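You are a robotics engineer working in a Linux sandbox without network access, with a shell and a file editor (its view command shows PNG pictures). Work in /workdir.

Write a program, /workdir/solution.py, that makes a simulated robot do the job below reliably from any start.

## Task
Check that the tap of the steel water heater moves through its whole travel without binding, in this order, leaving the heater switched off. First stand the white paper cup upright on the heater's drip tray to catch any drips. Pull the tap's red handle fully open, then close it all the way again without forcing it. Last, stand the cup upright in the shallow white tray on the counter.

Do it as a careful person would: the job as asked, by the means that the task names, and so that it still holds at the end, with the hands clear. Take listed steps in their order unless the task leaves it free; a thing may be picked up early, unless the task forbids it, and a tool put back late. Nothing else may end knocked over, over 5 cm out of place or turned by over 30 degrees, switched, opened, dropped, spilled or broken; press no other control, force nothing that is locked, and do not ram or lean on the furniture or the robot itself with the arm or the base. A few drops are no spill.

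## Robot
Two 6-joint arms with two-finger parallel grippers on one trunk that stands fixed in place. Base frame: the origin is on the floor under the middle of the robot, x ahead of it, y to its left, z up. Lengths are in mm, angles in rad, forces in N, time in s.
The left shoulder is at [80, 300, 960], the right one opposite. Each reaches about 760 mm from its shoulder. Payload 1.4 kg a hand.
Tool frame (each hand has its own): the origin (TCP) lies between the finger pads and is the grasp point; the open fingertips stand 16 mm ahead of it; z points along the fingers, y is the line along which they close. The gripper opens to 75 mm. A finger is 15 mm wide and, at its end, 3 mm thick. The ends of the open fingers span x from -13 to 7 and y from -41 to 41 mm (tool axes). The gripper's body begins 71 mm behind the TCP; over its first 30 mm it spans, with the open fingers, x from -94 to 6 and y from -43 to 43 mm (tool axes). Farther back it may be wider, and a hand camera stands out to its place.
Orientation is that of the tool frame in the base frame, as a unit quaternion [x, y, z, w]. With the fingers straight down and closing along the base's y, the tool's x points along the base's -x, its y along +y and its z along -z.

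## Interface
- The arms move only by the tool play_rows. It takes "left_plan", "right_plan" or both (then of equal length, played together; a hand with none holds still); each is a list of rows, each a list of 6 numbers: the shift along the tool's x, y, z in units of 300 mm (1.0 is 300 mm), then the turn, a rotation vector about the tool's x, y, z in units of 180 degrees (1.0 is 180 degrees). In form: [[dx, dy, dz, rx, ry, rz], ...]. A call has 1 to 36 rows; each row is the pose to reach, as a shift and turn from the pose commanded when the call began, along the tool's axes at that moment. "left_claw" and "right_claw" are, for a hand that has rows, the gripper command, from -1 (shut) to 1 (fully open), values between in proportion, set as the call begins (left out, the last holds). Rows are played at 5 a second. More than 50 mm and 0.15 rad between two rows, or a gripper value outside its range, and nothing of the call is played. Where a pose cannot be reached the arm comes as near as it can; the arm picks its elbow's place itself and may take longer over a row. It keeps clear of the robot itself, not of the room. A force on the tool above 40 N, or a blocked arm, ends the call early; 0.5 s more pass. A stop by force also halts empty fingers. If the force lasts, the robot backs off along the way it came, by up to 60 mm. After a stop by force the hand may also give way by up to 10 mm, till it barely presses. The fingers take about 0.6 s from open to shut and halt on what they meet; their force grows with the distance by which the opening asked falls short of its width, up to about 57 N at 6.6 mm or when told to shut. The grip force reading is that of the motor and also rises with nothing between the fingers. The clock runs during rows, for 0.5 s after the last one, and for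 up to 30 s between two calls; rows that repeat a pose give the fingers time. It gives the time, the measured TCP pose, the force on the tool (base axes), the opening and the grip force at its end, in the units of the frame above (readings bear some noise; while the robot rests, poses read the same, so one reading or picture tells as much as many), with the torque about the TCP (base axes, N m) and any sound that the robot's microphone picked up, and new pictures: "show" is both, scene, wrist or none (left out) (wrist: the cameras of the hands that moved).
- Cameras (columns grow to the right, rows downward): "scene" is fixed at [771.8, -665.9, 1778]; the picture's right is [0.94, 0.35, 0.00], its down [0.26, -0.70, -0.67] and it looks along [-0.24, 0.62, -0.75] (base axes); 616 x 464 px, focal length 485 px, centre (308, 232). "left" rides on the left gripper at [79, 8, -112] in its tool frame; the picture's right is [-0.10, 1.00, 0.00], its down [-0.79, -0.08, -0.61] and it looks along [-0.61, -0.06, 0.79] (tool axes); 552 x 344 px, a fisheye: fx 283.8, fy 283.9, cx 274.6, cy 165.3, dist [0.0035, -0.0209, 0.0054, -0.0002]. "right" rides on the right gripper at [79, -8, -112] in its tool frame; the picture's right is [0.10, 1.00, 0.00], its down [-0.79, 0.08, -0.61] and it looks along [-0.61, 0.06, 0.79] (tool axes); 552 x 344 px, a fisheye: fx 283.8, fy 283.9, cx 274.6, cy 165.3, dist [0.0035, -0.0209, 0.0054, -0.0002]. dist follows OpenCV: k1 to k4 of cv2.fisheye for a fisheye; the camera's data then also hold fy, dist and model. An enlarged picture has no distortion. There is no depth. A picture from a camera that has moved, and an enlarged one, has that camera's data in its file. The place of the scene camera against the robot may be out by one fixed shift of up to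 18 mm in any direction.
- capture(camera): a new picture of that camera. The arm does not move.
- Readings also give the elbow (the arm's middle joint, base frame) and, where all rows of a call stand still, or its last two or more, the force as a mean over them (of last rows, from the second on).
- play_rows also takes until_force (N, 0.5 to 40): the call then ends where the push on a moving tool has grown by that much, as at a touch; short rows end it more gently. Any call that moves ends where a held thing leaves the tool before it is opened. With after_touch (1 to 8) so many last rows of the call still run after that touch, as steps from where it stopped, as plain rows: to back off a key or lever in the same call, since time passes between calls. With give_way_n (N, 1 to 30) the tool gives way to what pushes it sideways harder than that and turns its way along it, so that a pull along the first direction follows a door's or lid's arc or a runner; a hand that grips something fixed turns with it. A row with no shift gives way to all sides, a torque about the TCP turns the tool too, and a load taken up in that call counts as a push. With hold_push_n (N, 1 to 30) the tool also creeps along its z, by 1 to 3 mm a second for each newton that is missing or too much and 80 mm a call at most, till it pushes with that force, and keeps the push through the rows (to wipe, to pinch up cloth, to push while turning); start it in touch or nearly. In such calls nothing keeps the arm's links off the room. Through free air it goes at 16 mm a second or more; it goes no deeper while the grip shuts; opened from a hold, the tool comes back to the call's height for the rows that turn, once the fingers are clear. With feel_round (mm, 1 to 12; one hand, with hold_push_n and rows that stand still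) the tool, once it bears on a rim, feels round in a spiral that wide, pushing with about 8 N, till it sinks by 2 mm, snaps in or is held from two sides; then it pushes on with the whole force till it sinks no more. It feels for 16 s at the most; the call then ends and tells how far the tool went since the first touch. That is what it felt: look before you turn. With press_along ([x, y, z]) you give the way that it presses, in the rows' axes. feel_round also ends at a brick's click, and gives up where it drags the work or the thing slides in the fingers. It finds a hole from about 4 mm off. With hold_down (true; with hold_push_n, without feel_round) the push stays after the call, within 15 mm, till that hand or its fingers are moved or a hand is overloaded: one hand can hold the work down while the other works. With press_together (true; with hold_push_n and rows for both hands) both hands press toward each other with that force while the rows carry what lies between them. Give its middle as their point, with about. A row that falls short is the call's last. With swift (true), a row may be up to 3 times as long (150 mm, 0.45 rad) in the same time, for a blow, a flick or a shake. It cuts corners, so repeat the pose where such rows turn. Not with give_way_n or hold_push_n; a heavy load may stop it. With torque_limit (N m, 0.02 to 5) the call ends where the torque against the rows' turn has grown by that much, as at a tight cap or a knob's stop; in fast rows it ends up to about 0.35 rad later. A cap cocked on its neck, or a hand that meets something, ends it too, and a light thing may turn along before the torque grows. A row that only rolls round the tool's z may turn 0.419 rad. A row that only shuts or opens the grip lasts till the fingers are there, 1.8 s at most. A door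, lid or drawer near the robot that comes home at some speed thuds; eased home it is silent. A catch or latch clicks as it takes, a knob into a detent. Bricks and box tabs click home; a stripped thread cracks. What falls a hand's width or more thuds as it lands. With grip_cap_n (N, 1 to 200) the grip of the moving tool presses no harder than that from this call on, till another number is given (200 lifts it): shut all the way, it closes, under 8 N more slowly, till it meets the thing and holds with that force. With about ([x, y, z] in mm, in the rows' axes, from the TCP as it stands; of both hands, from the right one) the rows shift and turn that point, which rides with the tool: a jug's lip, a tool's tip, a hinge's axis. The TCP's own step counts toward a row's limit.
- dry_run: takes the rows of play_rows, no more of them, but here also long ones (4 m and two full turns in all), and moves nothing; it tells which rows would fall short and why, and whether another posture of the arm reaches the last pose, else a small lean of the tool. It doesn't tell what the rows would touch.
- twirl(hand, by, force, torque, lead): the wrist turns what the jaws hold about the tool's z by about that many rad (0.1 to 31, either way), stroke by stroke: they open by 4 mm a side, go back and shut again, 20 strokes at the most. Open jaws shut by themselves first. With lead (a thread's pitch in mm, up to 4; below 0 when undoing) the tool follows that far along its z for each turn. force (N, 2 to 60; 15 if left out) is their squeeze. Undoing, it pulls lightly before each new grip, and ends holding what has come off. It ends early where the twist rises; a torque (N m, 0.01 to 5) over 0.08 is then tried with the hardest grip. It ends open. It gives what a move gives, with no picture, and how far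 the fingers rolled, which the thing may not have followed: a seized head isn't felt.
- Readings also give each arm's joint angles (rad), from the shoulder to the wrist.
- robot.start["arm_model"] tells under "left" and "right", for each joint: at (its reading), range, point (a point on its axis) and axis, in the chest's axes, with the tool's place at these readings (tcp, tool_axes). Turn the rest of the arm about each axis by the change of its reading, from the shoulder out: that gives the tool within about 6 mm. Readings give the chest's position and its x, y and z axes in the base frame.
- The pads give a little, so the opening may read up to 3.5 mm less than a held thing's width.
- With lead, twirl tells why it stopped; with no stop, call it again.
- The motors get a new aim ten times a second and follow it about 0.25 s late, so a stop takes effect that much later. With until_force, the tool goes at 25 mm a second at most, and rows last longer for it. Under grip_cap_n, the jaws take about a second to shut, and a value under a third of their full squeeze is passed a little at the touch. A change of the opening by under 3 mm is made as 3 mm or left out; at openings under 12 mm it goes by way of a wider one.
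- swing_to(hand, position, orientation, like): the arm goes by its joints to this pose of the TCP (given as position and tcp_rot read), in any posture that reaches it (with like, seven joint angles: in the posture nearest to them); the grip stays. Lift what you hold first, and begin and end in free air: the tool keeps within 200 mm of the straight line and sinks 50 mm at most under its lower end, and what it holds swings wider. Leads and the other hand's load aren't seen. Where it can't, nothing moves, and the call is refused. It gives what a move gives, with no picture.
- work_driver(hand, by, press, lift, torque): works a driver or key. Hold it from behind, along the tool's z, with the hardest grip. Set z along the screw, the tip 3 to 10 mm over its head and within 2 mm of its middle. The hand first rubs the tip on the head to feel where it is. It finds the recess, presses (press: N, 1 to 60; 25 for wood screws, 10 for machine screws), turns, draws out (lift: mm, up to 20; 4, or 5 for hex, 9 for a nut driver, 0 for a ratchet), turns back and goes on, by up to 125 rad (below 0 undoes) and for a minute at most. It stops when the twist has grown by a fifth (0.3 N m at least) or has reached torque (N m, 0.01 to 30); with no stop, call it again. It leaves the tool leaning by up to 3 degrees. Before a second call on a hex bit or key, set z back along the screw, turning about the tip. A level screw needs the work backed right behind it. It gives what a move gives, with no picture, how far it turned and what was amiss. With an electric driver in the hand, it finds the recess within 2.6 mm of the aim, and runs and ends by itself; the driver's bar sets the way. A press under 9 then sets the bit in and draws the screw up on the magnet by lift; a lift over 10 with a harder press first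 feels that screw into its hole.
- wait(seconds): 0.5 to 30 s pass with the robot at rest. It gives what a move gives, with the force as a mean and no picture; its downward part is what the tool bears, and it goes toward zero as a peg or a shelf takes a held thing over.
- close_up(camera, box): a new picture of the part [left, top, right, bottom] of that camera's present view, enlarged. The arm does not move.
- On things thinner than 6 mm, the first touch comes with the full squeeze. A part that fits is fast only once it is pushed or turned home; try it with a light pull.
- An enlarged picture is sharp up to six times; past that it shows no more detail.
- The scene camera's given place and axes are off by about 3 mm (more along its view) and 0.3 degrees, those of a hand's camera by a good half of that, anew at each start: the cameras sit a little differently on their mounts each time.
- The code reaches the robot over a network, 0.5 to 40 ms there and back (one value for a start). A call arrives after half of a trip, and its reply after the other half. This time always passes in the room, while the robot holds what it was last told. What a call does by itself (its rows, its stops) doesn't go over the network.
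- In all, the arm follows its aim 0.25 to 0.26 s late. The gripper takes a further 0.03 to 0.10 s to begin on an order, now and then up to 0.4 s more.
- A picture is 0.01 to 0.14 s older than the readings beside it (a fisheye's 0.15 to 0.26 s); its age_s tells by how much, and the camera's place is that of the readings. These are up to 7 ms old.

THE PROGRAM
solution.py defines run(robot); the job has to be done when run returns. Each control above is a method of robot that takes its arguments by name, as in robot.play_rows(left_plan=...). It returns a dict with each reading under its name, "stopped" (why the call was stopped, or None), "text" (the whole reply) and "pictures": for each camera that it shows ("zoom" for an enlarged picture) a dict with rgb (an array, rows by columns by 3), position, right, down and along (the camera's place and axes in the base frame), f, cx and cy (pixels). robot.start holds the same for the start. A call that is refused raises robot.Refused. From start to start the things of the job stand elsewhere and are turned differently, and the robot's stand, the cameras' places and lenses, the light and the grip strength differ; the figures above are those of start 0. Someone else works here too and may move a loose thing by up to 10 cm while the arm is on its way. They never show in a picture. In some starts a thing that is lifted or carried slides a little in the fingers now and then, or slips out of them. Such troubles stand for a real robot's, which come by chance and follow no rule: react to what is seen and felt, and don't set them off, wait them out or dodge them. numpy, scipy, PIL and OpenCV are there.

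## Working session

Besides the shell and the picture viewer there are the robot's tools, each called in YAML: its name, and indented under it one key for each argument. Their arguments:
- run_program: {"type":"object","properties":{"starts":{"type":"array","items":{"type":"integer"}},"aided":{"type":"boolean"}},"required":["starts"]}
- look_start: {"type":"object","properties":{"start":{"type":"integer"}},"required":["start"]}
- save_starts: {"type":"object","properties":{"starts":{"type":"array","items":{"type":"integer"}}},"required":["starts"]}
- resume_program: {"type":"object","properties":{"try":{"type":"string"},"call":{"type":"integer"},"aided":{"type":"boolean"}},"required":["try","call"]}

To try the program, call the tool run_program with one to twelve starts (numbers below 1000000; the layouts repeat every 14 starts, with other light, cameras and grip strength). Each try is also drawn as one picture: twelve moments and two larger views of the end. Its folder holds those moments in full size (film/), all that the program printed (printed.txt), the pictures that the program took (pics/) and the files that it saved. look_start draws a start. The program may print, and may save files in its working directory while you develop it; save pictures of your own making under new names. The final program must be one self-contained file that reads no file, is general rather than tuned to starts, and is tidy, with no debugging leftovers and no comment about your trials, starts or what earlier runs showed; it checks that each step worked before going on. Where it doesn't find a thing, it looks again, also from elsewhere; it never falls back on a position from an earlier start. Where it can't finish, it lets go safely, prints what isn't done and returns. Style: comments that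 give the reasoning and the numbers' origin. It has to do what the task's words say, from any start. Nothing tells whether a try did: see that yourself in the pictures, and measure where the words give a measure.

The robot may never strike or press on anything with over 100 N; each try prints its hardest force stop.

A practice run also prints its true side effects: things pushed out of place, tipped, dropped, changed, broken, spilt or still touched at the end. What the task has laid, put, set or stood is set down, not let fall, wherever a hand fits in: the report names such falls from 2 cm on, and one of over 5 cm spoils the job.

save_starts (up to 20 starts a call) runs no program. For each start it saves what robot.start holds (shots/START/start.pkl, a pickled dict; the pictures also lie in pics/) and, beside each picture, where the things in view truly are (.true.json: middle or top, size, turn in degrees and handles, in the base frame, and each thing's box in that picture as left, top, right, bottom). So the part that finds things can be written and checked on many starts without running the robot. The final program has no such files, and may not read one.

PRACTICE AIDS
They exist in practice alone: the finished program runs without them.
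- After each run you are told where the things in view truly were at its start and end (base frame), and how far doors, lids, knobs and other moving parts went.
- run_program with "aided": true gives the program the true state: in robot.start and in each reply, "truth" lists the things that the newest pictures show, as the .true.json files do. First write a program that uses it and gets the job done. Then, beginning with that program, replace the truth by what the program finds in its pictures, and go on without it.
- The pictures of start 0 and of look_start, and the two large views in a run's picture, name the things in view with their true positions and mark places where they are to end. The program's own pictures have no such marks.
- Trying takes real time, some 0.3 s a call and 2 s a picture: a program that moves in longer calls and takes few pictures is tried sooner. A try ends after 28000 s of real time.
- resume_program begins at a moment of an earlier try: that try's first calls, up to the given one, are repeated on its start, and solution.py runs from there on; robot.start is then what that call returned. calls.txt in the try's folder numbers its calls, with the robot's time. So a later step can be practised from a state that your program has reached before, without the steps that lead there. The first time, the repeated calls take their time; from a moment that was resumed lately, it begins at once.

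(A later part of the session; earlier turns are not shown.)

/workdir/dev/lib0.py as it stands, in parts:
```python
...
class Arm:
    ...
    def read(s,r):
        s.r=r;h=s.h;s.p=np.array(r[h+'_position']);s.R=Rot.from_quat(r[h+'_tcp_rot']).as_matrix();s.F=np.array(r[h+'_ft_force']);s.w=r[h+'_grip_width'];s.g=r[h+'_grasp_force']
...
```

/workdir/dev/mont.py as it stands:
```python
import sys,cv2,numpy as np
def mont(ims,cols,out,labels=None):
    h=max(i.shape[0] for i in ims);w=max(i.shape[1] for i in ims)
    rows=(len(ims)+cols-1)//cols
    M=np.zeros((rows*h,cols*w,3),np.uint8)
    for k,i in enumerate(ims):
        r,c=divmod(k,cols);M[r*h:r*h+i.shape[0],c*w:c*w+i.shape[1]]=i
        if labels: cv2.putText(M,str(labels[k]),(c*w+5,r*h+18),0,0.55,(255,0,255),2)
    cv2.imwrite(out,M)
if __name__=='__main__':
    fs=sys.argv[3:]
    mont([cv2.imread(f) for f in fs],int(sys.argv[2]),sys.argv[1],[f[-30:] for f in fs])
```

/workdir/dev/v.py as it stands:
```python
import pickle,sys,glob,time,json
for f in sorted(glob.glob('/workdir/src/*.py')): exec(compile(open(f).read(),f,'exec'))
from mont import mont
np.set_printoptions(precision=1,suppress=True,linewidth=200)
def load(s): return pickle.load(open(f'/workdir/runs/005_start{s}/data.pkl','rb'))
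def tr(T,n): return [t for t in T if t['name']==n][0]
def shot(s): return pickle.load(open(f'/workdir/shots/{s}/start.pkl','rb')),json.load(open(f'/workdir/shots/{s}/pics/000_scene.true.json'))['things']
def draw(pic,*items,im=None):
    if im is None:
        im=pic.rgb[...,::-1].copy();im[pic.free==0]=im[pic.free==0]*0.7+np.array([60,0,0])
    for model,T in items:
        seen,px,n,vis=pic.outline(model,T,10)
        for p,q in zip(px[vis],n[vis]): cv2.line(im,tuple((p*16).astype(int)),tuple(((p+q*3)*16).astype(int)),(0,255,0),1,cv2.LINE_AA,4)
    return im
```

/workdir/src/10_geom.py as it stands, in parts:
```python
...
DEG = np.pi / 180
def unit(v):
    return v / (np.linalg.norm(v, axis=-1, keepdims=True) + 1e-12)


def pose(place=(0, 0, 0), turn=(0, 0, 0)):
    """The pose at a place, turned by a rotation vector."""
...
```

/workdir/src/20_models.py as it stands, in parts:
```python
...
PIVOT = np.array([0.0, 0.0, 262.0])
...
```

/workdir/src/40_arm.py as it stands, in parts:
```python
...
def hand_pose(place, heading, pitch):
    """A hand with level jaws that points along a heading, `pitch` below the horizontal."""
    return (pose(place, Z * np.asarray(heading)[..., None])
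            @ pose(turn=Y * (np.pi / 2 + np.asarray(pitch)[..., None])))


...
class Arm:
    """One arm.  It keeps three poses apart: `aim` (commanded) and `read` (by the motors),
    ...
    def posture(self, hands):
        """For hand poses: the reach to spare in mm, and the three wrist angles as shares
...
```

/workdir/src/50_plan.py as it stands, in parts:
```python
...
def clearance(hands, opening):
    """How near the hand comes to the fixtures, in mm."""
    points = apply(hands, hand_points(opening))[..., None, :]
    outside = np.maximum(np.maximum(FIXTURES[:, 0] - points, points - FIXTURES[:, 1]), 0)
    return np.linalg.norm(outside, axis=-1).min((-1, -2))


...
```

```bash
cd /workdir; sed -e 's/<move_cup//; s/ g[0-9]*//; s/ w[0-9.]*\( \|$\)/&/' runs/008_start8/log.txt | cut -c1-150 | sed -n '8,200p'
```

```text
  f05 FIT model sight_heater<sight_drip_tray<bring 0.82 [-13.8  24.4 -22.4] axis [ 3.1 -0.4] turn [0.5 3.1 2.2] 0.6s
#8 12s l travel<face h[-123 230 201] y5 p40 lag[-2 1 6][-0 -0 1] F[-6 -0 -3] w75.0
  f06 FIT cup_model sight_cup 0.72 [ 28.9 244.1 105.1] axis [-0.2 -0.5] turn [ 0.5 -0.2  0. ] 0.4s
#10 14s l set_jaws<pick h[-122 227 200] y5 p40 lag[-0 -0 4][-0 -0 0] F[-7 0 -4] w30.1
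#11 17s l pick h[-15 271 161] y14 p7 lag[-1 -4 5][1 -0 0] F[-2 0 1] w30.1
  f07 FIT cup_model sight_cup<pick 0.89 [ 21.8 243.6 106. ] axis [0.8 0.1] turn [-0.1  0.8  0. ] 0.2s
#13 19s l settle<pick h[6 284 140] y15 p7 lag[-1 -3 6][0 -1 0] F[-7 -1 -1] w30.1
#14 20s l ease<pick h[10 285 128] y15 p8 lag[-1 -2 6][0 -0 0] F[-8 -1 0] w30.1
#15 22s l ease<pick h[14 285 116] y14 p10 lag[-0 -2 6][0 -1 0] F[-9 -1 -1] w30.1
#16 23s l settle<ease<pick h[16 286 111] y14 p10 lag[1 -1 8][0 -1 0] F[-7 -2 0] w30.1
#17 26s l set_jaws<pick h[17 287 114] y14 p10 lag[2 -0 11][0 -1 -0] F[-8 -2 -0] w2.9 CUP[791 369 915] t4 z-1
#18 28s l settle<pick h[7 285 118] y14 p9 lag[0 0 -14][-0 1 0] F[16 1 -1] w2.6 CUP[783 370 920] t5 z3
#19 30s l settle<pick h[7 284 136] y14 p7 lag[-0 0 -22][-0 2 0] F[0 1 -2] w2.4 CUP[785 370 938] t8 z18
#20 32s l settle<pick h[8 285 149] y15 p6 lag[0 1 -18][-0 2 1] F[6 1 -2] w2.4 CUP[788 371 952] t9 z30
  f08 FIT cup_model sight_grip<pick 0.81 [ 26.  246.7 144.5] axis [-10.7  -4.9] turn [  2.5 -11.6  24.1] 0.4s
#22 34s l settle<carry h[-37 274 158] y15 p5 lag[2 2 -11][-0 1 0] F[5 1 -1] w2.4 CUP[744 360 962] t9 z40
#23 35s l settle<carry h[-84 260 155] y14 p5 lag[2 1 -10][0 1 0] F[5 1 -1] w2.4 CUP[696 346 960] t9 z38
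#24 37s l settle<carry h[-129 248 160] y15 p6 lag[2 0 -7][-0 1 1] F[4 2 -0] w2.4 CUP[650 334 964] t9 z43
#25 39s l settle<carry h[-132 190 157] y6 p10 lag[-0 1 -10][-1 1 0] F[2 -1 -3] w2.4 CUP[639 272 959] t5 z42
#26 40s l settle<carry h[-131 130 163] y-3 p13 lag[-1 1 -4][-0 0 -0] F[-2 0 -2] w2.4 CUP[629 210 965] t3 z50
#27 42s l settle<carry h[-131 72 164] y-13 p17 lag[-2 2 2][-0 -0 0] F[-6 1 -1] w2.4 CUP[618 152 966] t3 z50
#28 44s l settle<carry h[-90 61 162] y-13 p17 lag[-1 1 4][0 -0 0] F[-6 1 -1] w2.4 CUP[658 142 963] t3 z48
#29 45s l settle<carry h[-52 54 158] y-13 p18 lag[-2 2 4][0 -0 0] F[-8 2 -1] w2.4 CUP[696 134 959] t4 z42
  f09 FIT cup_model sight_grip<set_down 0.78 [-55.2  11.5 153.8] axis [-0.4  0.1] turn [ -0.   -0.4 -10.6] 0.4s
#31 47s l ease<set_down h[-47 51 145] y-12 p18 lag[-2 1 4][0 0 0] F[-7 1 -2] w2.4 CUP[702 132 946] t4 z29
#32 49s l settle<ease<set_down h[-44 51 140] y-12 p18 lag[-2 1 5][0 0 0] F[-2 1 1] w2.4 CUP[705 131 941] t4 z24
#33 50s l set_down h[-43 50 140] y-12 p17 lag[-0 1 10][1 -1 0] F[2 1 2] w2.4 CUP[707 131 941] t3 z25
#34 51s l set_down h[-42 50 136] y-12 p17 lag[1 0 11][1 -1 0] F[2 0 2] w2.4 CUP[709 130 938] t3 z23
#35 52s l set_down h[-41 50 135] y-12 p17 lag[2 0 15][1 -1 0] F[-0 0 4] w2.4 CUP[710 129 938] t2 z23
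#36 54s l set_down h[-40 50 134] y-11 p16 lag[3 0 19][1 -2 0] F[-2 0 1] w2.4 CUP[712 128 937] t1 z24
#37 55s l set_down h[-39 50 134] y-12 p15 lag[4 -0 23][1 -3 0] F[-0 1 4] w2.4 CUP[714 128 937] t1 z24
#38 57s l set_down h[-39 50 134] y-12 p16 lag[3 -0 11][1 -2 0] F[-4 0 0] w2.4
#39 58s l set_jaws<set_down h[-41 51 130] y-11 p17 lag[1 1 8][0 -1 0] F[-1 1 -0] w26.4 CUP[713 127 937] t0 z24
#40 60s l settle<set_down h[-50 53 150] y-11 p15 lag[1 1 -8][0 1 0] F[7 -1 0] w26.4 CUP[713 128 937] t0 z24
#41 62s l settle<set_down h[-51 52 166] y-10 p13 lag[0 0 -10][-0 1 0] F[5 -0 0] w26.4
#42 64s l set_down h[-115 65 196] y-10 p13 lag[2 -1 -7][-0 1 0] F[5 -1 1] w26.4
#43 66s l travel<face<sight_drip_tray h[-224 50 207] y-15 p54 lag[-1 1 2][0 -0 -0] F[-5 2 -4] w26.4
#44 68s l set_jaws<sight_drip_tray h[-224 50 207] y-15 p54 lag[-1 1 2][-0 -0 -0] F[-5 2 -3] w75.0
  f10 FIT model sight_heater<sight_drip_tray 0.82 [ 2.7 -3.3 -0.5] axis [-0.4  0.5] turn [-0.5 -0.4  0.2] 0.5s
  f11 FIT cup_model  0.81 [-41.    8.7 132.3] axis [ 0.3 -0.1] turn [0.1 0.3 0. ] 0.1s
#46 72s l travel<face<read_tap h[-192 47 327] y-14 p11 lag[2 -1 -5][0 1 -0] F[3 -1 2] w75.0
#47 73s l set_jaws<read_tap h[-192 47 327] y-14 p11 lag[2 -1 -5][0 1 -0] F[4 -2 3] w75.0
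  f12 FIT handle_model read_tap 0.92 [ -0.2   0.1 262. ] axis [ 0.1 -0. ] turn [0.  0.1 0. ] 0.1s
  f13 FIT model sight_heater<read_tap 0.84 [6.9 2.6 4.6] axis [-0.8  0.5] turn [-0.5 -0.8  0.7] 0.5s
  f14 FIT handle_model read_tap 0.83 [  0.1  -0.1 262. ] axis [ 0.6 -0. ] turn [0.  0.6 0. ] 0.0s
#50 76s l set_jaws<turn_tap h[-194 45 326] y-15 p12 lag[2 -2 -5][0 1 0] F[2 -0 0] w51.0
#51 78s l turn_tap h[-75 16 337] y-12 p-17 lag[-2 0 -1][0 1 0] F[-6 2 -3] w51.0
  f15 FIT model sight_heater<turn_tap 0.75 [-7.2 -1.8  1.2] axis [ 0.7 -0.1] turn [0.1 0.7 0.1] 0.3s
#53 80s l ease<turn_tap h[-20 5 342] y-12 p-19 lag[-2 0 4][0 -0 0] F[-9 3 -2] w51.0
#54 82s l ease<turn_tap h[-7 2 339] y-12 p-18 lag[-3 1 6][0 -0 0] F[-8 2 -2] w51.0
#55 83s l settle<ease<turn_tap h[1 0 338] y-12 p-18 lag[-3 1 6][0 -0 1] F[-8 2 -3] w51.0
#56 87s l set_jaws<turn_tap h[2 1 334] y-12 p-18 lag[-1 2 2][-0 -0 0] F[4 -0 1] w22.0
#57 89s l turn_tap h[-4 -2 328] y-9 p-20 lag[2 -2 -4][1 -0 -0] F[10 -2 2] w22.0 TAP 8.3
#58 91s l turn_tap h[-12 -2 326] y-4 p-18 lag[4 -1 -5][1 -0 -0] F[9 -3 2] w22.0 TAP 13.4
#59 93s l turn_tap h[-20 -1 323] y-2 p-14 lag[5 -0 -5][1 -1 -0] F[9 -2 1] w22.0 TAP 18.0
#60 95s l turn_tap h[-28 -1 320] y0 p-10 lag[5 -0 -5][1 -0 0] F[4 0 1] w22.2 TAP 23.0
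#61 96s l turn_tap h[-37 -1 316] y0 p-12 lag[4 -0 -5][0 -0 1] F[8 -2 2] w22.2 TAP 29.7
#62 98s l turn_tap h[-45 -1 310] y0 p-13 lag[3 -0 -5][0 0 0] F[7 -2 2] w22.2 TAP 36.4
#63 99s l turn_tap h[-51 -1 305] y-0 p-16 lag[4 -1 -4][0 0 0] F[8 -3 2] w22.2 TAP 42.3
#64 100s l turn_tap h[-53 -1 302] y-0 p-18 lag[3 -1 -3][1 0 0] F[7 -2 2] w22.2 TAP 44.9
#65 102s l turn_tap h[-55 -1 300] y-0 p-18 lag[3 -1 -3][1 0 0] F[7 -2 1] w22.2 TAP 47.0
#66 103s l turn_tap h[-58 -2 296] y-0 p-20 lag[2 -1 -4][1 1 0] F[5 -0 1] w22.2 TAP 50.6
#67 104s l turn_tap h[-60 -2 294] y-0 p-20 lag[2 -1 -3][1 1 0] F[6 -1 1] w22.2 TAP 52.4
#68 106s l turn_tap h[-62 -2 290] y-0 p-21 lag[1 -1 -3][1 1 1] F[2 -0 1] w22.2 TAP 55.5
#69 107s l turn_tap h[-63 -2 288] y0 p-22 lag[2 -2 -2][1 1 1] F[2 -1 2] w22.2 TAP 57.1
#70 108s l turn_tap h[-65 -2 285] y-0 p-24 lag[1 -2 -2][1 1 1] F[5 -1 2] w22.2 TAP 60.0
#71 109s l turn_tap h[-64 -2 285] y-0 p-24 lag[0 0 -0][0 0 0] F[2 -1 -0] w22.2
#72 110s l set_jaws<turn_tap h[-64 -2 284] y-0 p-24 lag[0 0 -1][0 0 0] F[2 -1 2] w50.2
#73 112s l turn_tap h[-130 -3 276] y-1 p-23 lag[4 -1 -8][0 1 0] F[5 -2 -1] w50.2
#74 115s l travel<face<read_tap h[-192 48 325] y-14 p11 lag[2 -2 -7][-0 1 0] F[0 -0 -3] w50.2
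#75 116s l set_jaws<read_tap<turn_tap h[-192 48 325] y-14 p11 lag[2 -2 -7][-0 1 0] F[-1 1 -4] w75.0
  f16 FIT handle_model read_tap<turn_tap 0.95 [ -0.2   0.1 261.9] axis [-49.6  -0. ] turn [  0.  -59.9   0. ] 0.1s
  f17 FIT model sight_heater<read_tap<turn_tap 0.88 [ 5.3  0.3 -0.3] axis [-0.4  0.3] turn [-0.3 -0.4 -0.2] 0.5s
  f18 FIT handle_model read_tap<turn_tap 0.94 [  0.3   0.  262.2] axis [-49.7  -0. ] turn [  0.  -60.1   0. ] 0.0s
#78 120s l set_jaws<turn_tap h[-195 45 327] y-14 p11 lag[2 -2 -7][0 1 0] F[-0 0 -1] w51.3
#79 122s l turn_tap h[-143 1 302] y-0 p-20 lag[-2 1 2][0 0 -0] F[-2 2 0] w51.3
  f19 FIT model sight_heater<turn_tap 0.73 [-3.3  1.6  0.2] axis [ 0.5 -0.9] turn [0.9 0.5 0.2] 0.4s
#81 124s l ease<turn_tap h[-87 -1 302] y0 p-21 lag[-4 -1 4][-0 -0 -0] F[-6 2 -1] w51.3
#82 126s l ease<turn_tap h[-73 -0 301] y0 p-20 lag[-4 -2 5][-0 -1 0] F[-5 2 -1] w51.3
#83 127s l settle<ease<turn_tap h[-65 1 300] y-0 p-20 lag[-3 -1 5][-0 -1 -0] F[-6 2 -1] w51.3
#84 131s l set_jaws<turn_tap h[-64 1 298] y0 p-20 lag[-2 -0 3][-0 -0 0] F[-4 1 -0] w21.8
#85 132s l turn_tap h[-59 2 305] y0 p-18 lag[-3 -0 1][-0 -0 0] F[-8 2 -2] w21.8 TAP 54.2
#86 134s l turn_tap h[-53 2 313] y0 p-16 lag[-3 0 1][-0 -0 1] F[-8 3 -1] w21.8 TAP 47.9
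#87 136s l turn_tap h[-46 3 320] y0 p-12 lag[-4 1 1][-0 0 1] F[-8 3 -3] w21.8 TAP 40.8
#88 137s l turn_tap h[-37 3 326] y0 p-10 lag[-4 1 2][-1 0 1] F[-7 3 -2] w21.6 TAP 33.9
#89 138s l turn_tap h[-28 2 332] y-2 p-12 lag[-4 0 2][-1 0 0] F[-8 2 -1] w21.6 TAP 27.9
#90 140s l turn_tap h[-18 0 337] y-6 p-16 lag[-4 -2 5][-1 0 -0] F[-6 1 -1] w21.3 TAP 21.9
#91 142s l turn_tap h[-8 0 344] y-10 p-21 lag[-4 -2 10][-0 -1 -0] F[-10 2 -2] w21.1 TAP 15.0
#92 144s l turn_tap h[-5 2 349] y-10 p-19 lag[-5 -0 15][-0 -2 0] F[-4 1 -1] w21.1 TAP 9.4
#93 146s l turn_tap h[-0 3 353] y-12 p-18 lag[-5 1 18][-1 -2 0] F[-4 0 2] w21.1 TAP 3.4
#94 146s l turn_tap h[-1 4 354] y-12 p-18 lag[0 0 0][-0 0 -0] F[0 -0 1] w21.1 left hand out of reach, approached as far as the arm can: row 1 (row 1: 
#95 147s l turn_tap h[-1 3 354] y-12 p-18 lag[0 0 0][0 0 0] F[1 -1 2] w21.1 left hand out of reach, approached as far as the arm can: row 1 (row 1: th
#96 148s l turn_tap h[-1 3 354] y-12 p-18 lag[0 0 -0][-0 0 0] F[0 -1 2] w21.1
#97 149s l set_jaws<turn_tap h[0 3 348] y-12 p-18 lag[1 -1 -6][0 1 -0] F[-1 0 1] w50.2
#98 151s l turn_tap h[-59 15 322] y-13 p-14 lag[8 -2 -26][1 3 -0] F[7 -3 1] w50.2
#99 154s l travel<face<read_tap h[-186 48 311] y-15 p13 lag[7 -1 -20][1 3 0] F[0 -1 -2] w50.2
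#100 155s l set_jaws<read_tap<turn_tap h[-186 48 311] y-15 p13 lag[7 -1 -20][1 3 0] F[0 -0 -2] w75.0
  f20 FIT handle_model read_tap<turn_tap 0.94 [ -0.2   0.1 262. ] axis [-3.2  0. ] turn [-0.  -3.2  0. ] 0.0s
  f21 FIT model sight_heater<read_tap<turn_tap 0.84 [ 3.5 -2.4 -0.1] axis [-0.3  1. ] turn [-1.  -0.3  0.2] 0.5s
  f22 FIT handle_model read_tap<turn_tap 0.82 [ -0.5  -0.7 262.5] axis [ 0.3 -0.1] turn [ 0.1  0.3 -0. ] 0.0s
#103 159s l travel<rest h[-371 183 259] y0 p47 lag[7 3 -3][-0 2 1] F[1 -2 2] w75.0
#104 161s l rest h[-373 180 27] y-122 p89 lag[-8 6 -3][-0 2 0] F[-4 -1 -0] w75.0
  f23 FIT cup_model find_cup 0.62 [-37.5  10.4 128.7] axis [ 0.1 -0. ] turn [0.  0.1 0. ] 0.5s
  f24 FIT cup_model find_cup 0.68 [-38.2   8.7 129.7] axis [0.1 0.1] turn [-0.1  0.1  0. ] 0.1s
  f25 FIT tray_model scene_tray<find_tray 0.70 [-109.4 -383.5    0.3] axis [-0. -0.] turn [ -0.   -0.  168.3] 1.0s
  f26 FIT tray_model scene_tray<find_tray 0.77 [-108.1 -380.8    0.1] axis [-0. -0.] turn [ -0.   -0.  167.3] 0.1s
#109 168s l travel<face<sight_drip_tray h[-226 52 199] y-16 p56 lag[-3 4 -6][0 2 0] F[-3 1 -1] w75.0
#110 169s l set_jaws<sight_drip_tray<bring h[-226 52 199] y-16 p56 lag[-3 4 -6][0 2 0] F[-4 1 -2] w75.0
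  f27 FIT model sight_heater<sight_drip_tray<bring 0.81 [-5.4 -5.3 -2.9] axis [0.6 0. ] turn [-0.   0.6 -0.9] 0.5s
#112 171s l travel<face h[-166 40 207] y-15 p42 lag[-2 -1 -11][1 2 0] F[0 0 1] w75.0
  f28 FIT cup_model sight_cup 0.81 [-39.4  11.1 132.8] axis [ 0.  -0.1] turn [0.1 0.  0. ] 0.4s
#114 175s l set_jaws<pick h[-166 40 202] y-15 p42 lag[-2 -0 -13][1 2 -0] F[2 -2 2] w29.9
#115 178s l pick h[-66 55 171] y-11 p12 lag[-3 -2 -8][1 2 0] F[0 -1 2] w29.9
  f29 FIT cup_model sight_cup<pick 0.83 [-40.4  11.6 128.2] axis [0.3 0.3] turn [-0.3  0.3  0. ] 0.2s
#117 180s l settle<pick h[-42 55 154] y-10 p11 lag[-6 -2 -16][1 3 0] F[-5 1 0] w29.9
#118 181s l ease<pick h[-39 55 148] y-10 p11 lag[-5 -2 -16][1 2 0] F[-4 2 0] w29.9
#119 182s l ease<pick h[-33 54 140] y-10 p12 lag[-5 -2 -14][1 2 0] F[-7 1 -1] w29.9
#120 184s l settle<ease<pick h[-31 54 133] y-10 p14 lag[-5 -2 -12][0 2 0] F[-7 0 -1] w29.9
#121 188s l set_jaws<pick h[-30 54 134] y-10 p14 lag[-5 -2 -11][0 2 0] F[-3 -0 0] w2.0 CUP[716 130 937] t1 z24
#122 190s l settle<pick h[-37 56 145] y-10 p12 lag[-3 -1 -31][0 4 0] F[7 -1 -0] w2.0 CUP[711 131 948] t1 z34
#123 191s l settle<pick h[-38 56 162] y-10 p10 lag[-1 -1 -32][0 4 0] F[4 -1 -1] w2.0 CUP[713 132 966] t3 z50
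  f30 FIT cup_model sight_grip<pick 0.83 [-43.1  14.9 158.3] axis [-5.3  0.9] turn [-0.5 -5.4 -9.2] 0.4s
#125 193s l settle<carry h[-82 65 168] y-10 p10 lag[1 -0 -24][0 4 0] F[7 -1 -0] w2.0 CUP[668 140 972] t3 z56
#126 195s l settle<carry h[-133 73 158] y-10 p10 lag[-2 0 -23][0 4 -0] F[5 -1 0] w2.0 CUP[618 149 963] t3 z46
#127 197s l settle<carry h[-141 15 168] y-14 p9 lag[-5 2 -13][1 2 -0] F[-4 2 -0] w2.0 CUP[608 93 972] t4 z55
#128 199s l settle<carry h[-143 -45 157] y-16 p12 lag[-8 4 -13][0 2 -0] F[-5 2 -1] w2.0 CUP[601 33 960] t2 z45
#129 200s l settle<carry h[-145 -108 159] y-20 p13 lag[-8 2 -12][0 2 -0] F[-3 2 0] w2.0 CUP[595 -29 960] t1 z47
#130 202s l settle<carry h[-149 -166 156] y-24 p13 lag[-8 3 -13][1 2 -0] F[-6 3 -1] w2.0 CUP[588 -85 956] t1 z42
#131 204s l settle<carry h[-152 -227 159] y-27 p14 lag[-7 3 -11][1 2 -0] F[-2 2 -0] w2.0 CUP[582 -145 957] t2 z42
#132 206s l settle<carry h[-158 -289 157] y-30 p15 lag[-8 2 -10][1 2 -1] F[-7 6 -1] w2.0 CUP[575 -206 951] t3 z35
#133 207s l settle<carry h[-163 -284 136] y-31 p17 lag[-7 1 -31][0 4 -0] F[3 -2 -1] w2.0 CUP[566 -198 931] t5 z12
#134 208s l settle<carry h[-163 -284 154] y-31 p16 lag[-6 1 -34][0 4 -0] F[-1 1 -3] w2.0 CUP[566 -199 949] t4 z32
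  f31 FIT cup_model sight_grip<set_down 0.78 [-183.9 -319.3  150.8] axis [-0.5  0.8] turn [ -0.6  -0.7 -38.2] 0.4s
#136 210s l ease<set_down h[-163 -288 148] y-34 p14 lag[-9 -2 -25][0 3 -1] F[4 -5 0] w2.0 CUP[564 -205 943] t2 z28
#137 212s l ease<set_down h[-158 -286 146] y-36 p13 lag[-10 0 -4][1 2 -1] F[-0 -0 1] w2.0 CUP[569 -202 942] t1 z29
#138 214s l settle<ease<set_down h[-156 -290 122] y-37 p14 lag[-10 -1 -0][1 1 -1] F[-5 4 1] w2.0 CUP[571 -203 918] t2 z3
#139 215s l settle<ease<set_down h[-155 -290 121] y-37 p14 lag[-9 -2 2][1 0 -1] F[0 -2 3] w2.0 CUP[572 -204 918] t2 z3
#140 216s l settle<ease<set_down h[-155 -290 121] y-38 p14 lag[-8 -2 5][1 -1 -1] F[-5 4 1] w2.0 CUP[572 -203 918] t2 z3
#141 217s l set_down h[-155 -290 121] y-38 p14 lag[-8 -2 10][1 -1 -1] F[1 -1 3] w2.0
#142 219s l set_down h[-154 -290 120] y-38 p14 lag[-8 -3 14][1 -1 -1] F[0 -0 4] w2.0 CUP[573 -204 917] t1 z4
#143 220s l set_down h[-154 -291 119] y-38 p13 lag[-7 -3 18][2 -2 -1] F[-1 -0 3] w2.0 CUP[573 -205 917] t0 z4
#144 222s l set_down h[-154 -290 120] y-38 p14 lag[-7 -3 6][1 -1 -1] F[-7 5 2] w2.0 CUP[573 -204 917] t1 z3
#145 223s l set_jaws<set_down h[-155 -289 117] y-38 p15 lag[-9 -1 3][1 0 -1] F[-3 2 1] w26.0 CUP[572 -203 917] t0 z4
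#146 225s l settle<set_down h[-163 -281 125] y-37 p14 lag[-9 1 -26][1 3 -1] F[6 -5 0] w26.0 CUP[573 -201 917] t0 z4
#147 227s l settle<set_down h[-161 -282 147] y-37 p12 lag[-7 1 -32][1 4 -1] F[1 -0 0] w26.0
#148 229s l set_down h[-210 -240 186] y-37 p10 lag[-1 3 -21][1 3 -1] F[4 -4 -0] w26.0
#149 233s l travel<rest h[-373 182 251] y0 p48 lag[5 2 -7][0 3 1] F[1 -2 -1] w26.0
#150 236s l rest h[-372 181 23] y-96 p89 lag[-10 4 -2][-0 3 1] F[-3 0 0] w26.0
  f32 FIT cup_model find_cup 0.39 [ 33.8 558.7 104.7] axis [-0.  0.] turn [-0. -0.  0.] 0.4s
  f33 FIT cup_model find_cup 0.24 [ 34.9 554.  104.7] axis [-0.  0.] turn [-0. -0. -0.] 0.0s
#153 241s r travel<face<sight_drip_tray h[-267 -148 209] y32 p54 lag[1 -4 4][0 -0 1] F[-5 -4 -4] w75.0
#154 242s r set_jaws<sight_drip_tray<bring h[-267 -148 209] y32 p54 lag[1 -4 4][0 -0 1] F[-6 -4 -4] w75.0
  f34 FIT model sight_heater<sight_drip_tray<bring 0.82 [-4.8 17.3  4. ] axis [ 0.3 -2.6] turn [ 2.6  0.3 -1.2] 0.5s
#156 244s r set_jaws<surveys<find_cup h[-260 -161 211] y29 p55 lag[1 -4 4][0 -0 1] F[-6 -4 -4] w75.0
#157 247s r travel<surveys<find_cup h[-356 -417 259] y-0 p57 lag[3 -0 -2][0 -0 -0] F[3 1 2] w75.0
  f35 FIT cup_model find_cup 0.71 [-176.  -329.3  106.2] axis [ 0.7 -0.1] turn [0.1 0.7 0. ] 0.5s
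```

```bash
cd /workdir && grep -h "out of reach" runs/008_start8/log.txt | cut -c85-400; cat > dev/sum.py <<'E'
import sys,re,glob,numpy as np
for d in sorted(glob.glob('/workdir/runs/%s_start*'%sys.argv[1]),key=lambda d:int(d.split('start')[-1])):
    L=open(d+'/log.txt').read().split('\n');m=re.search(r'\[\[([\d.]+), ([-\d.]+)',L[0]);P=np.array([float(m[1]),float(m[2])]) if m else None
    o=[];cup=None;tap=None;zs=[];tilt=0;prev=''
    for l in L:
        m=re.search(r'CUP\[(\S+) (\S+) (\S+)\] t(\S+) z(\S+)',l)
        if m and P is not None:
            c=np.array([float(m[1]),float(m[2])])-P;mv=0 if cup is None else np.linalg.norm(c-cup);cup=c;tilt=max(tilt,float(m[4]))
            if 'carry' in l: zs.append(int(m[5]))
            elif mv>25 and 'set_down' not in l: o.append('MOVED%d@%s'%(mv,l.split()[3][:18]))
        else: mv=0
        m=re.search(r'TAP (\S+)',l)
        if m: tap=float(m[1])
        if 'TRAY[' in l and l.startswith('#'): o.append(re.search(r'TRAY\[.*?\] \S+',l)[0]+'@'+l.split()[3][:14])
        if 'FIT' in l:
            w=l.split();who=w[3].split('<')[0] if not w[3][0].isdigit() else 'chk';sc=re.search(r' (\d\.\d\d) \[',l)[1]
            if w[2]=='handle_model': o.append('tap%.1f/%s(%s)'%(-float(re.search(r'turn \[(.*?)\]',l)[1].split()[1]),tap,sc[1:]))
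            elif float(sc)<0.62: o.append('%s:%s%s'%(w[0],who,sc[1:]))
        elif 'SETBACK' in l: o.append('**'+l.strip()[8:110]+'**')
        elif 'Traceback' in l: o.append('CRASH '+' '.join(L[-6:])[-300:])
        elif l.startswith('#'):
            w=l.split();ex=re.sub(r' (CUP\[.*?\] t\S+ z\S+|TAP \S+|TRAY\[.*?\] \S+)','',re.split(r' g\d+',l,1)[1]).strip()
            if ex: o.append('!%s %s'%(w[0],ex[:70]))
            wd=float(re.search(r' w(\S+)',l)[1])
            if w[3].startswith('set_jaws<pick') and wd<20: o.append('| %s %s w%.1f mv%d'%(w[2].upper(),re.search(r' (p-?\d+) ',l)[1],wd,mv));tilt=0;zs=[]
            if 'set_jaws' in w[3] and 'set_down' in w[3] and cup is not None: o.append('z%s..%s t%d put(%d,%d)'%(min(zs,default=0),max(zs,default=0),tilt,*cup));tilt=0;put=cup
            if 'set_down' in prev and 'set_down' not in l and cup is not None and 'put' in o[-1]: o.append('d%d t%d'%(np.linalg.norm(cup-put),tilt))
            if 'turn_tap' in w[3] and 'set_jaws' in w[3] and wd<30: o.append('| w%.0f'%wd)
            prev=w[3];T=w[1]
    print(d.split('start')[-1]+':',T,' '.join(o))
E
python3 dev/sum.py 008; cd dev; cat > t5.py <<'E'
from v import *
import os
for s in sorted(int(x) for x in os.listdir('/workdir/shots')):
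    try: st,T=shot(s)
    except Exception: continue
    t=[x for x in T if x['name']=='hot water tap']
    if not t: print(s,'no tap');continue
    P=np.array(t[0]['pivot']);c=np.array(st['pictures']['scene']['position'])-P
    print('%d:az%d,el%d,d%d'%(s,np.degrees(np.arctan2(c[1],-c[0])),np.degrees(np.arcsin(unit(c)[2])),np.linalg.norm(c)),end=' ')
E
python3 t5.py
```

```text
ft hand out of reach, approached as far as the arm can: row 1 (row 1: the arm is stretched; short by 5.0 mm and 0.017 rad)
 hand out of reach, approached as far as the arm can: row 1 (row 1: the arm is stretched; short by 5.0 mm and 0.017 rad)
0: 216s | L p26 w7.6 mv1 z31..43 t5 put(-45,19) d0 t0 tap0.1/0.0(.92) tap0.3/0.0(.86) | w23 tap60.0/60.0(.79) tap60.0/60.0(.89) | w22 tap0.1/-0.0(.92) tap0.2/-0.0(.87) f23:find_cup.49 | R p26 w6.1 mv2 z45..54 t5 put(-84,-294) d0 t0 f32:find_cup.58
8: 247s f04:find_cup.61 | L p10 w2.9 mv15 z38..50 t9 put(-37,7) d1 t0 tap-0.1/0.0(.92) tap-0.6/0.0(.83) | w22 tap59.9/60.0(.95) tap60.1/60.0(.94) | w22 !#94 left hand out of reach, approached as far as the arm can: row 1 (row 1 !#95 left hand out of reach, approached as far as the arm can: row 1 (row 1 tap3.2/3.4(.94) tap-0.3/3.4(.82) | L p14 w2.0 mv3 z12..56 t5 put(-178,-323) d2 t0 f32:find_cup.39 f33:find_cup.24
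0:az-95,el43,d951 1:az-109,el46,d1039 2:az-59,el30,d1098 3:az-46,el43,d1090 4:az-77,el31,d1009 5:az-49,el44,d1102 6:az46,el28,d1148 7:az91,el57,d1019 8:az-55,el28,d1442 9:az-38,el46,d1119 10:az-52,el41,d1044 12:az44,el40,d1122 13:az-53,el49,d1161 14:az-54,el31,d1413 15:az80,el48,d1074 16:az-62,el28,d1099 17:az29,el42,d960 18:az-48,el32,d1017 19:az-84,el27,d1414 /workdir/dev/sum.py:22: DeprecationWarning: 'maxsplit' is passed as positional argument
  w=l.split();ex=re.sub(r' (CUP\[.*?\] t\S+ z\S+|TAP \S+|TRAY\[.*?\] \S+)','',re.split(r' g\d+',l,1)[1]).strip()
```

```bash
cd /workdir && sed -i 's/,l,1)\[1\]/,l,maxsplit=1)[1]/' dev/sum.py; grep -n "turn_tap h" runs/008_start0/log.txt | cut -d' ' -f1,4- | cut -c1-110 | sed -n '6,8p;14,22p;27,29p;34,44p'; cd dev; cat > t6.py <<'E'
from v import *
class R: pass
for s in (0,8):
    st,T=shot(s);r=R();r.start=st
    P=np.array(tr(T,'hot water tap')['pivot'])-PIVOT
    a=Arm(r,'left');a.frame=pose(-P)
    for y in(0,-8,-16,-24):
        print(s,y,[ '%d/%d'%(a.posture(h)[0],clearance(h,50)) for p in(10,0,-10,-20,-30) for h in [hand_pose([0,0,338],y*DEG,p*DEG)]])
E
python3 t6.py
```

```text
54:#51 set_jaws<turn_tap h[1 3 337] y-11 p-16 lag[-2 2 6][-0 -0 -0] F[-8 4 0] w22.7 g15
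55:#52 turn_tap h[-6 2 336] y-7 p-17 lag[2 1 6][1 -2 -1] F[9 -4 3] w22.9 g16 TAP 3.7
56:#53 turn_tap h[-14 2 336] y-4 p-15 lag[4 1 7][0 -2 -1] F[5 -0 1] w22.9 g16 TAP 8.8
62:#59 turn_tap h[-64 1 309] y-0 p-18 lag[1 0 11][0 -2 -1] F[4 -1 1] w22.7 g15 TAP 45.8
63:#60 turn_tap h[-67 1 307] y0 p-18 lag[1 -0 12][0 -2 -1] F[6 -3 2] w22.7 g15 TAP 47.8
64:#61 turn_tap h[-70 0 302] y-0 p-19 lag[0 -0 11][0 -1 -1] F[2 -2 2] w22.7 g15 TAP 51.4
65:#62 turn_tap h[-72 0 299] y-0 p-20 lag[0 -0 11][0 -1 -1] F[2 -0 2] w22.7 g15 TAP 54.1
66:#63 turn_tap h[-74 0 295] y-0 p-22 lag[-1 -0 11][1 -1 -1] F[1 0 2] w22.7 g14 TAP 57.4
67:#64 turn_tap h[-76 0 291] y-0 p-24 lag[-1 -1 11][1 -1 -1] F[3 -1 2] w22.7 g14 TAP 60.0
68:#65 turn_tap h[-76 0 292] y-0 p-24 lag[0 0 0][0 -0 0] F[1 -1 0] w22.5 g14
69:#66 set_jaws<turn_tap h[-76 0 292] y-0 p-24 lag[0 0 0][0 -0 0] F[1 -1 2] w49.5 g0
70:#67 turn_tap h[-142 -2 285] y-1 p-23 lag[3 -2 -7][0 1 0] F[4 -4 -0] w49.5 g0
80:#76 ease<turn_tap h[-73 -0 301] y-0 p-20 lag[-4 0 5][-0 -0 -1] F[-5 3 -0] w50.6 g0
81:#77 settle<ease<turn_tap h[-65 1 300] y-0 p-20 lag[-3 1 5][0 -0 -1] F[-4 4 0] w50.6 g0
82:#78 set_jaws<turn_tap h[-64 2 299] y1 p-20 lag[-2 3 3][-1 -0 -0] F[-5 3 1] w22.1 g17
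87:#83 turn_tap h[-28 5 331] y-0 p-12 lag[-4 6 3][-1 1 0] F[-8 4 -2] w21.8 g16 TAP 28.6
88:#84 turn_tap h[-18 5 336] y-4 p-14 lag[-3 5 4][-1 0 -0] F[-7 4 -3] w21.6 g14 TAP 22.6
89:#85 turn_tap h[-8 3 340] y-10 p-16 lag[-3 4 6][-1 0 0] F[-5 2 -1] w21.4 g13 TAP 17.0
90:#86 turn_tap h[-3 2 341] y-12 p-17 lag[-3 3 7][-1 -0 0] F[-4 1 0] w21.2 g13 TAP 14.2
91:#87 turn_tap h[0 0 343] y-14 p-16 lag[-4 0 9][-1 -1 0] F[-7 2 -2] w21.2 g12 TAP 11.1
92:#88 turn_tap h[3 -2 345] y-17 p-16 lag[-5 -2 11][-0 -1 0] F[-8 3 -2] w21.2 g12 TAP 8.0
93:#89 turn_tap h[6 -5 348] y-17 p-16 lag[-6 -5 14][0 -2 -0] F[-5 2 -0] w21.2 g12 TAP 2.5
94:#90 turn_tap h[14 1 341] y-17 p-13 lag[-4 2 8][-0 -0 -0] F[-5 2 1] w20.7 g9 TAP -0.0
95:#91 turn_tap h[7 -11 351] y-19 p-15 lag[-6 -12 10][1 -2 -0] F[2 -4 2] w20.7 g10
96:#92 set_jaws<turn_tap h[14 -2 338] y-18 p-13 lag[0 -3 -3][0 -0 0] F[3 -1 0] w49.7 g0
97:#93 turn_tap h[-50 19 332] y-18 p-12 lag[3 -0 -6][0 1 -0] F[7 -2 2] w49.7 g0
0 0 ['-52/37', '-20/38', '4/28', '18/12', '23/9']
0 -8 ['-44/37', '-11/38', '13/29', '28/9', '33/3']
0 -16 ['-39/34', '-6/35', '18/29', '34/10', '39/0']
0 -24 ['-37/31', '-5/32', '20/28', '35/10', '41/0']
8 0 ['-55/37', '-23/38', '1/28', '16/12', '20/9']
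8 -8 ['-50/37', '-18/38', '5/29', '21/9', '26/3']
8 -16 ['-49/34', '-17/35', '7/29', '22/10', '27/0']
8 -24 ['-51/31', '-19/32', '4/28', '19/10', '24/0']
```

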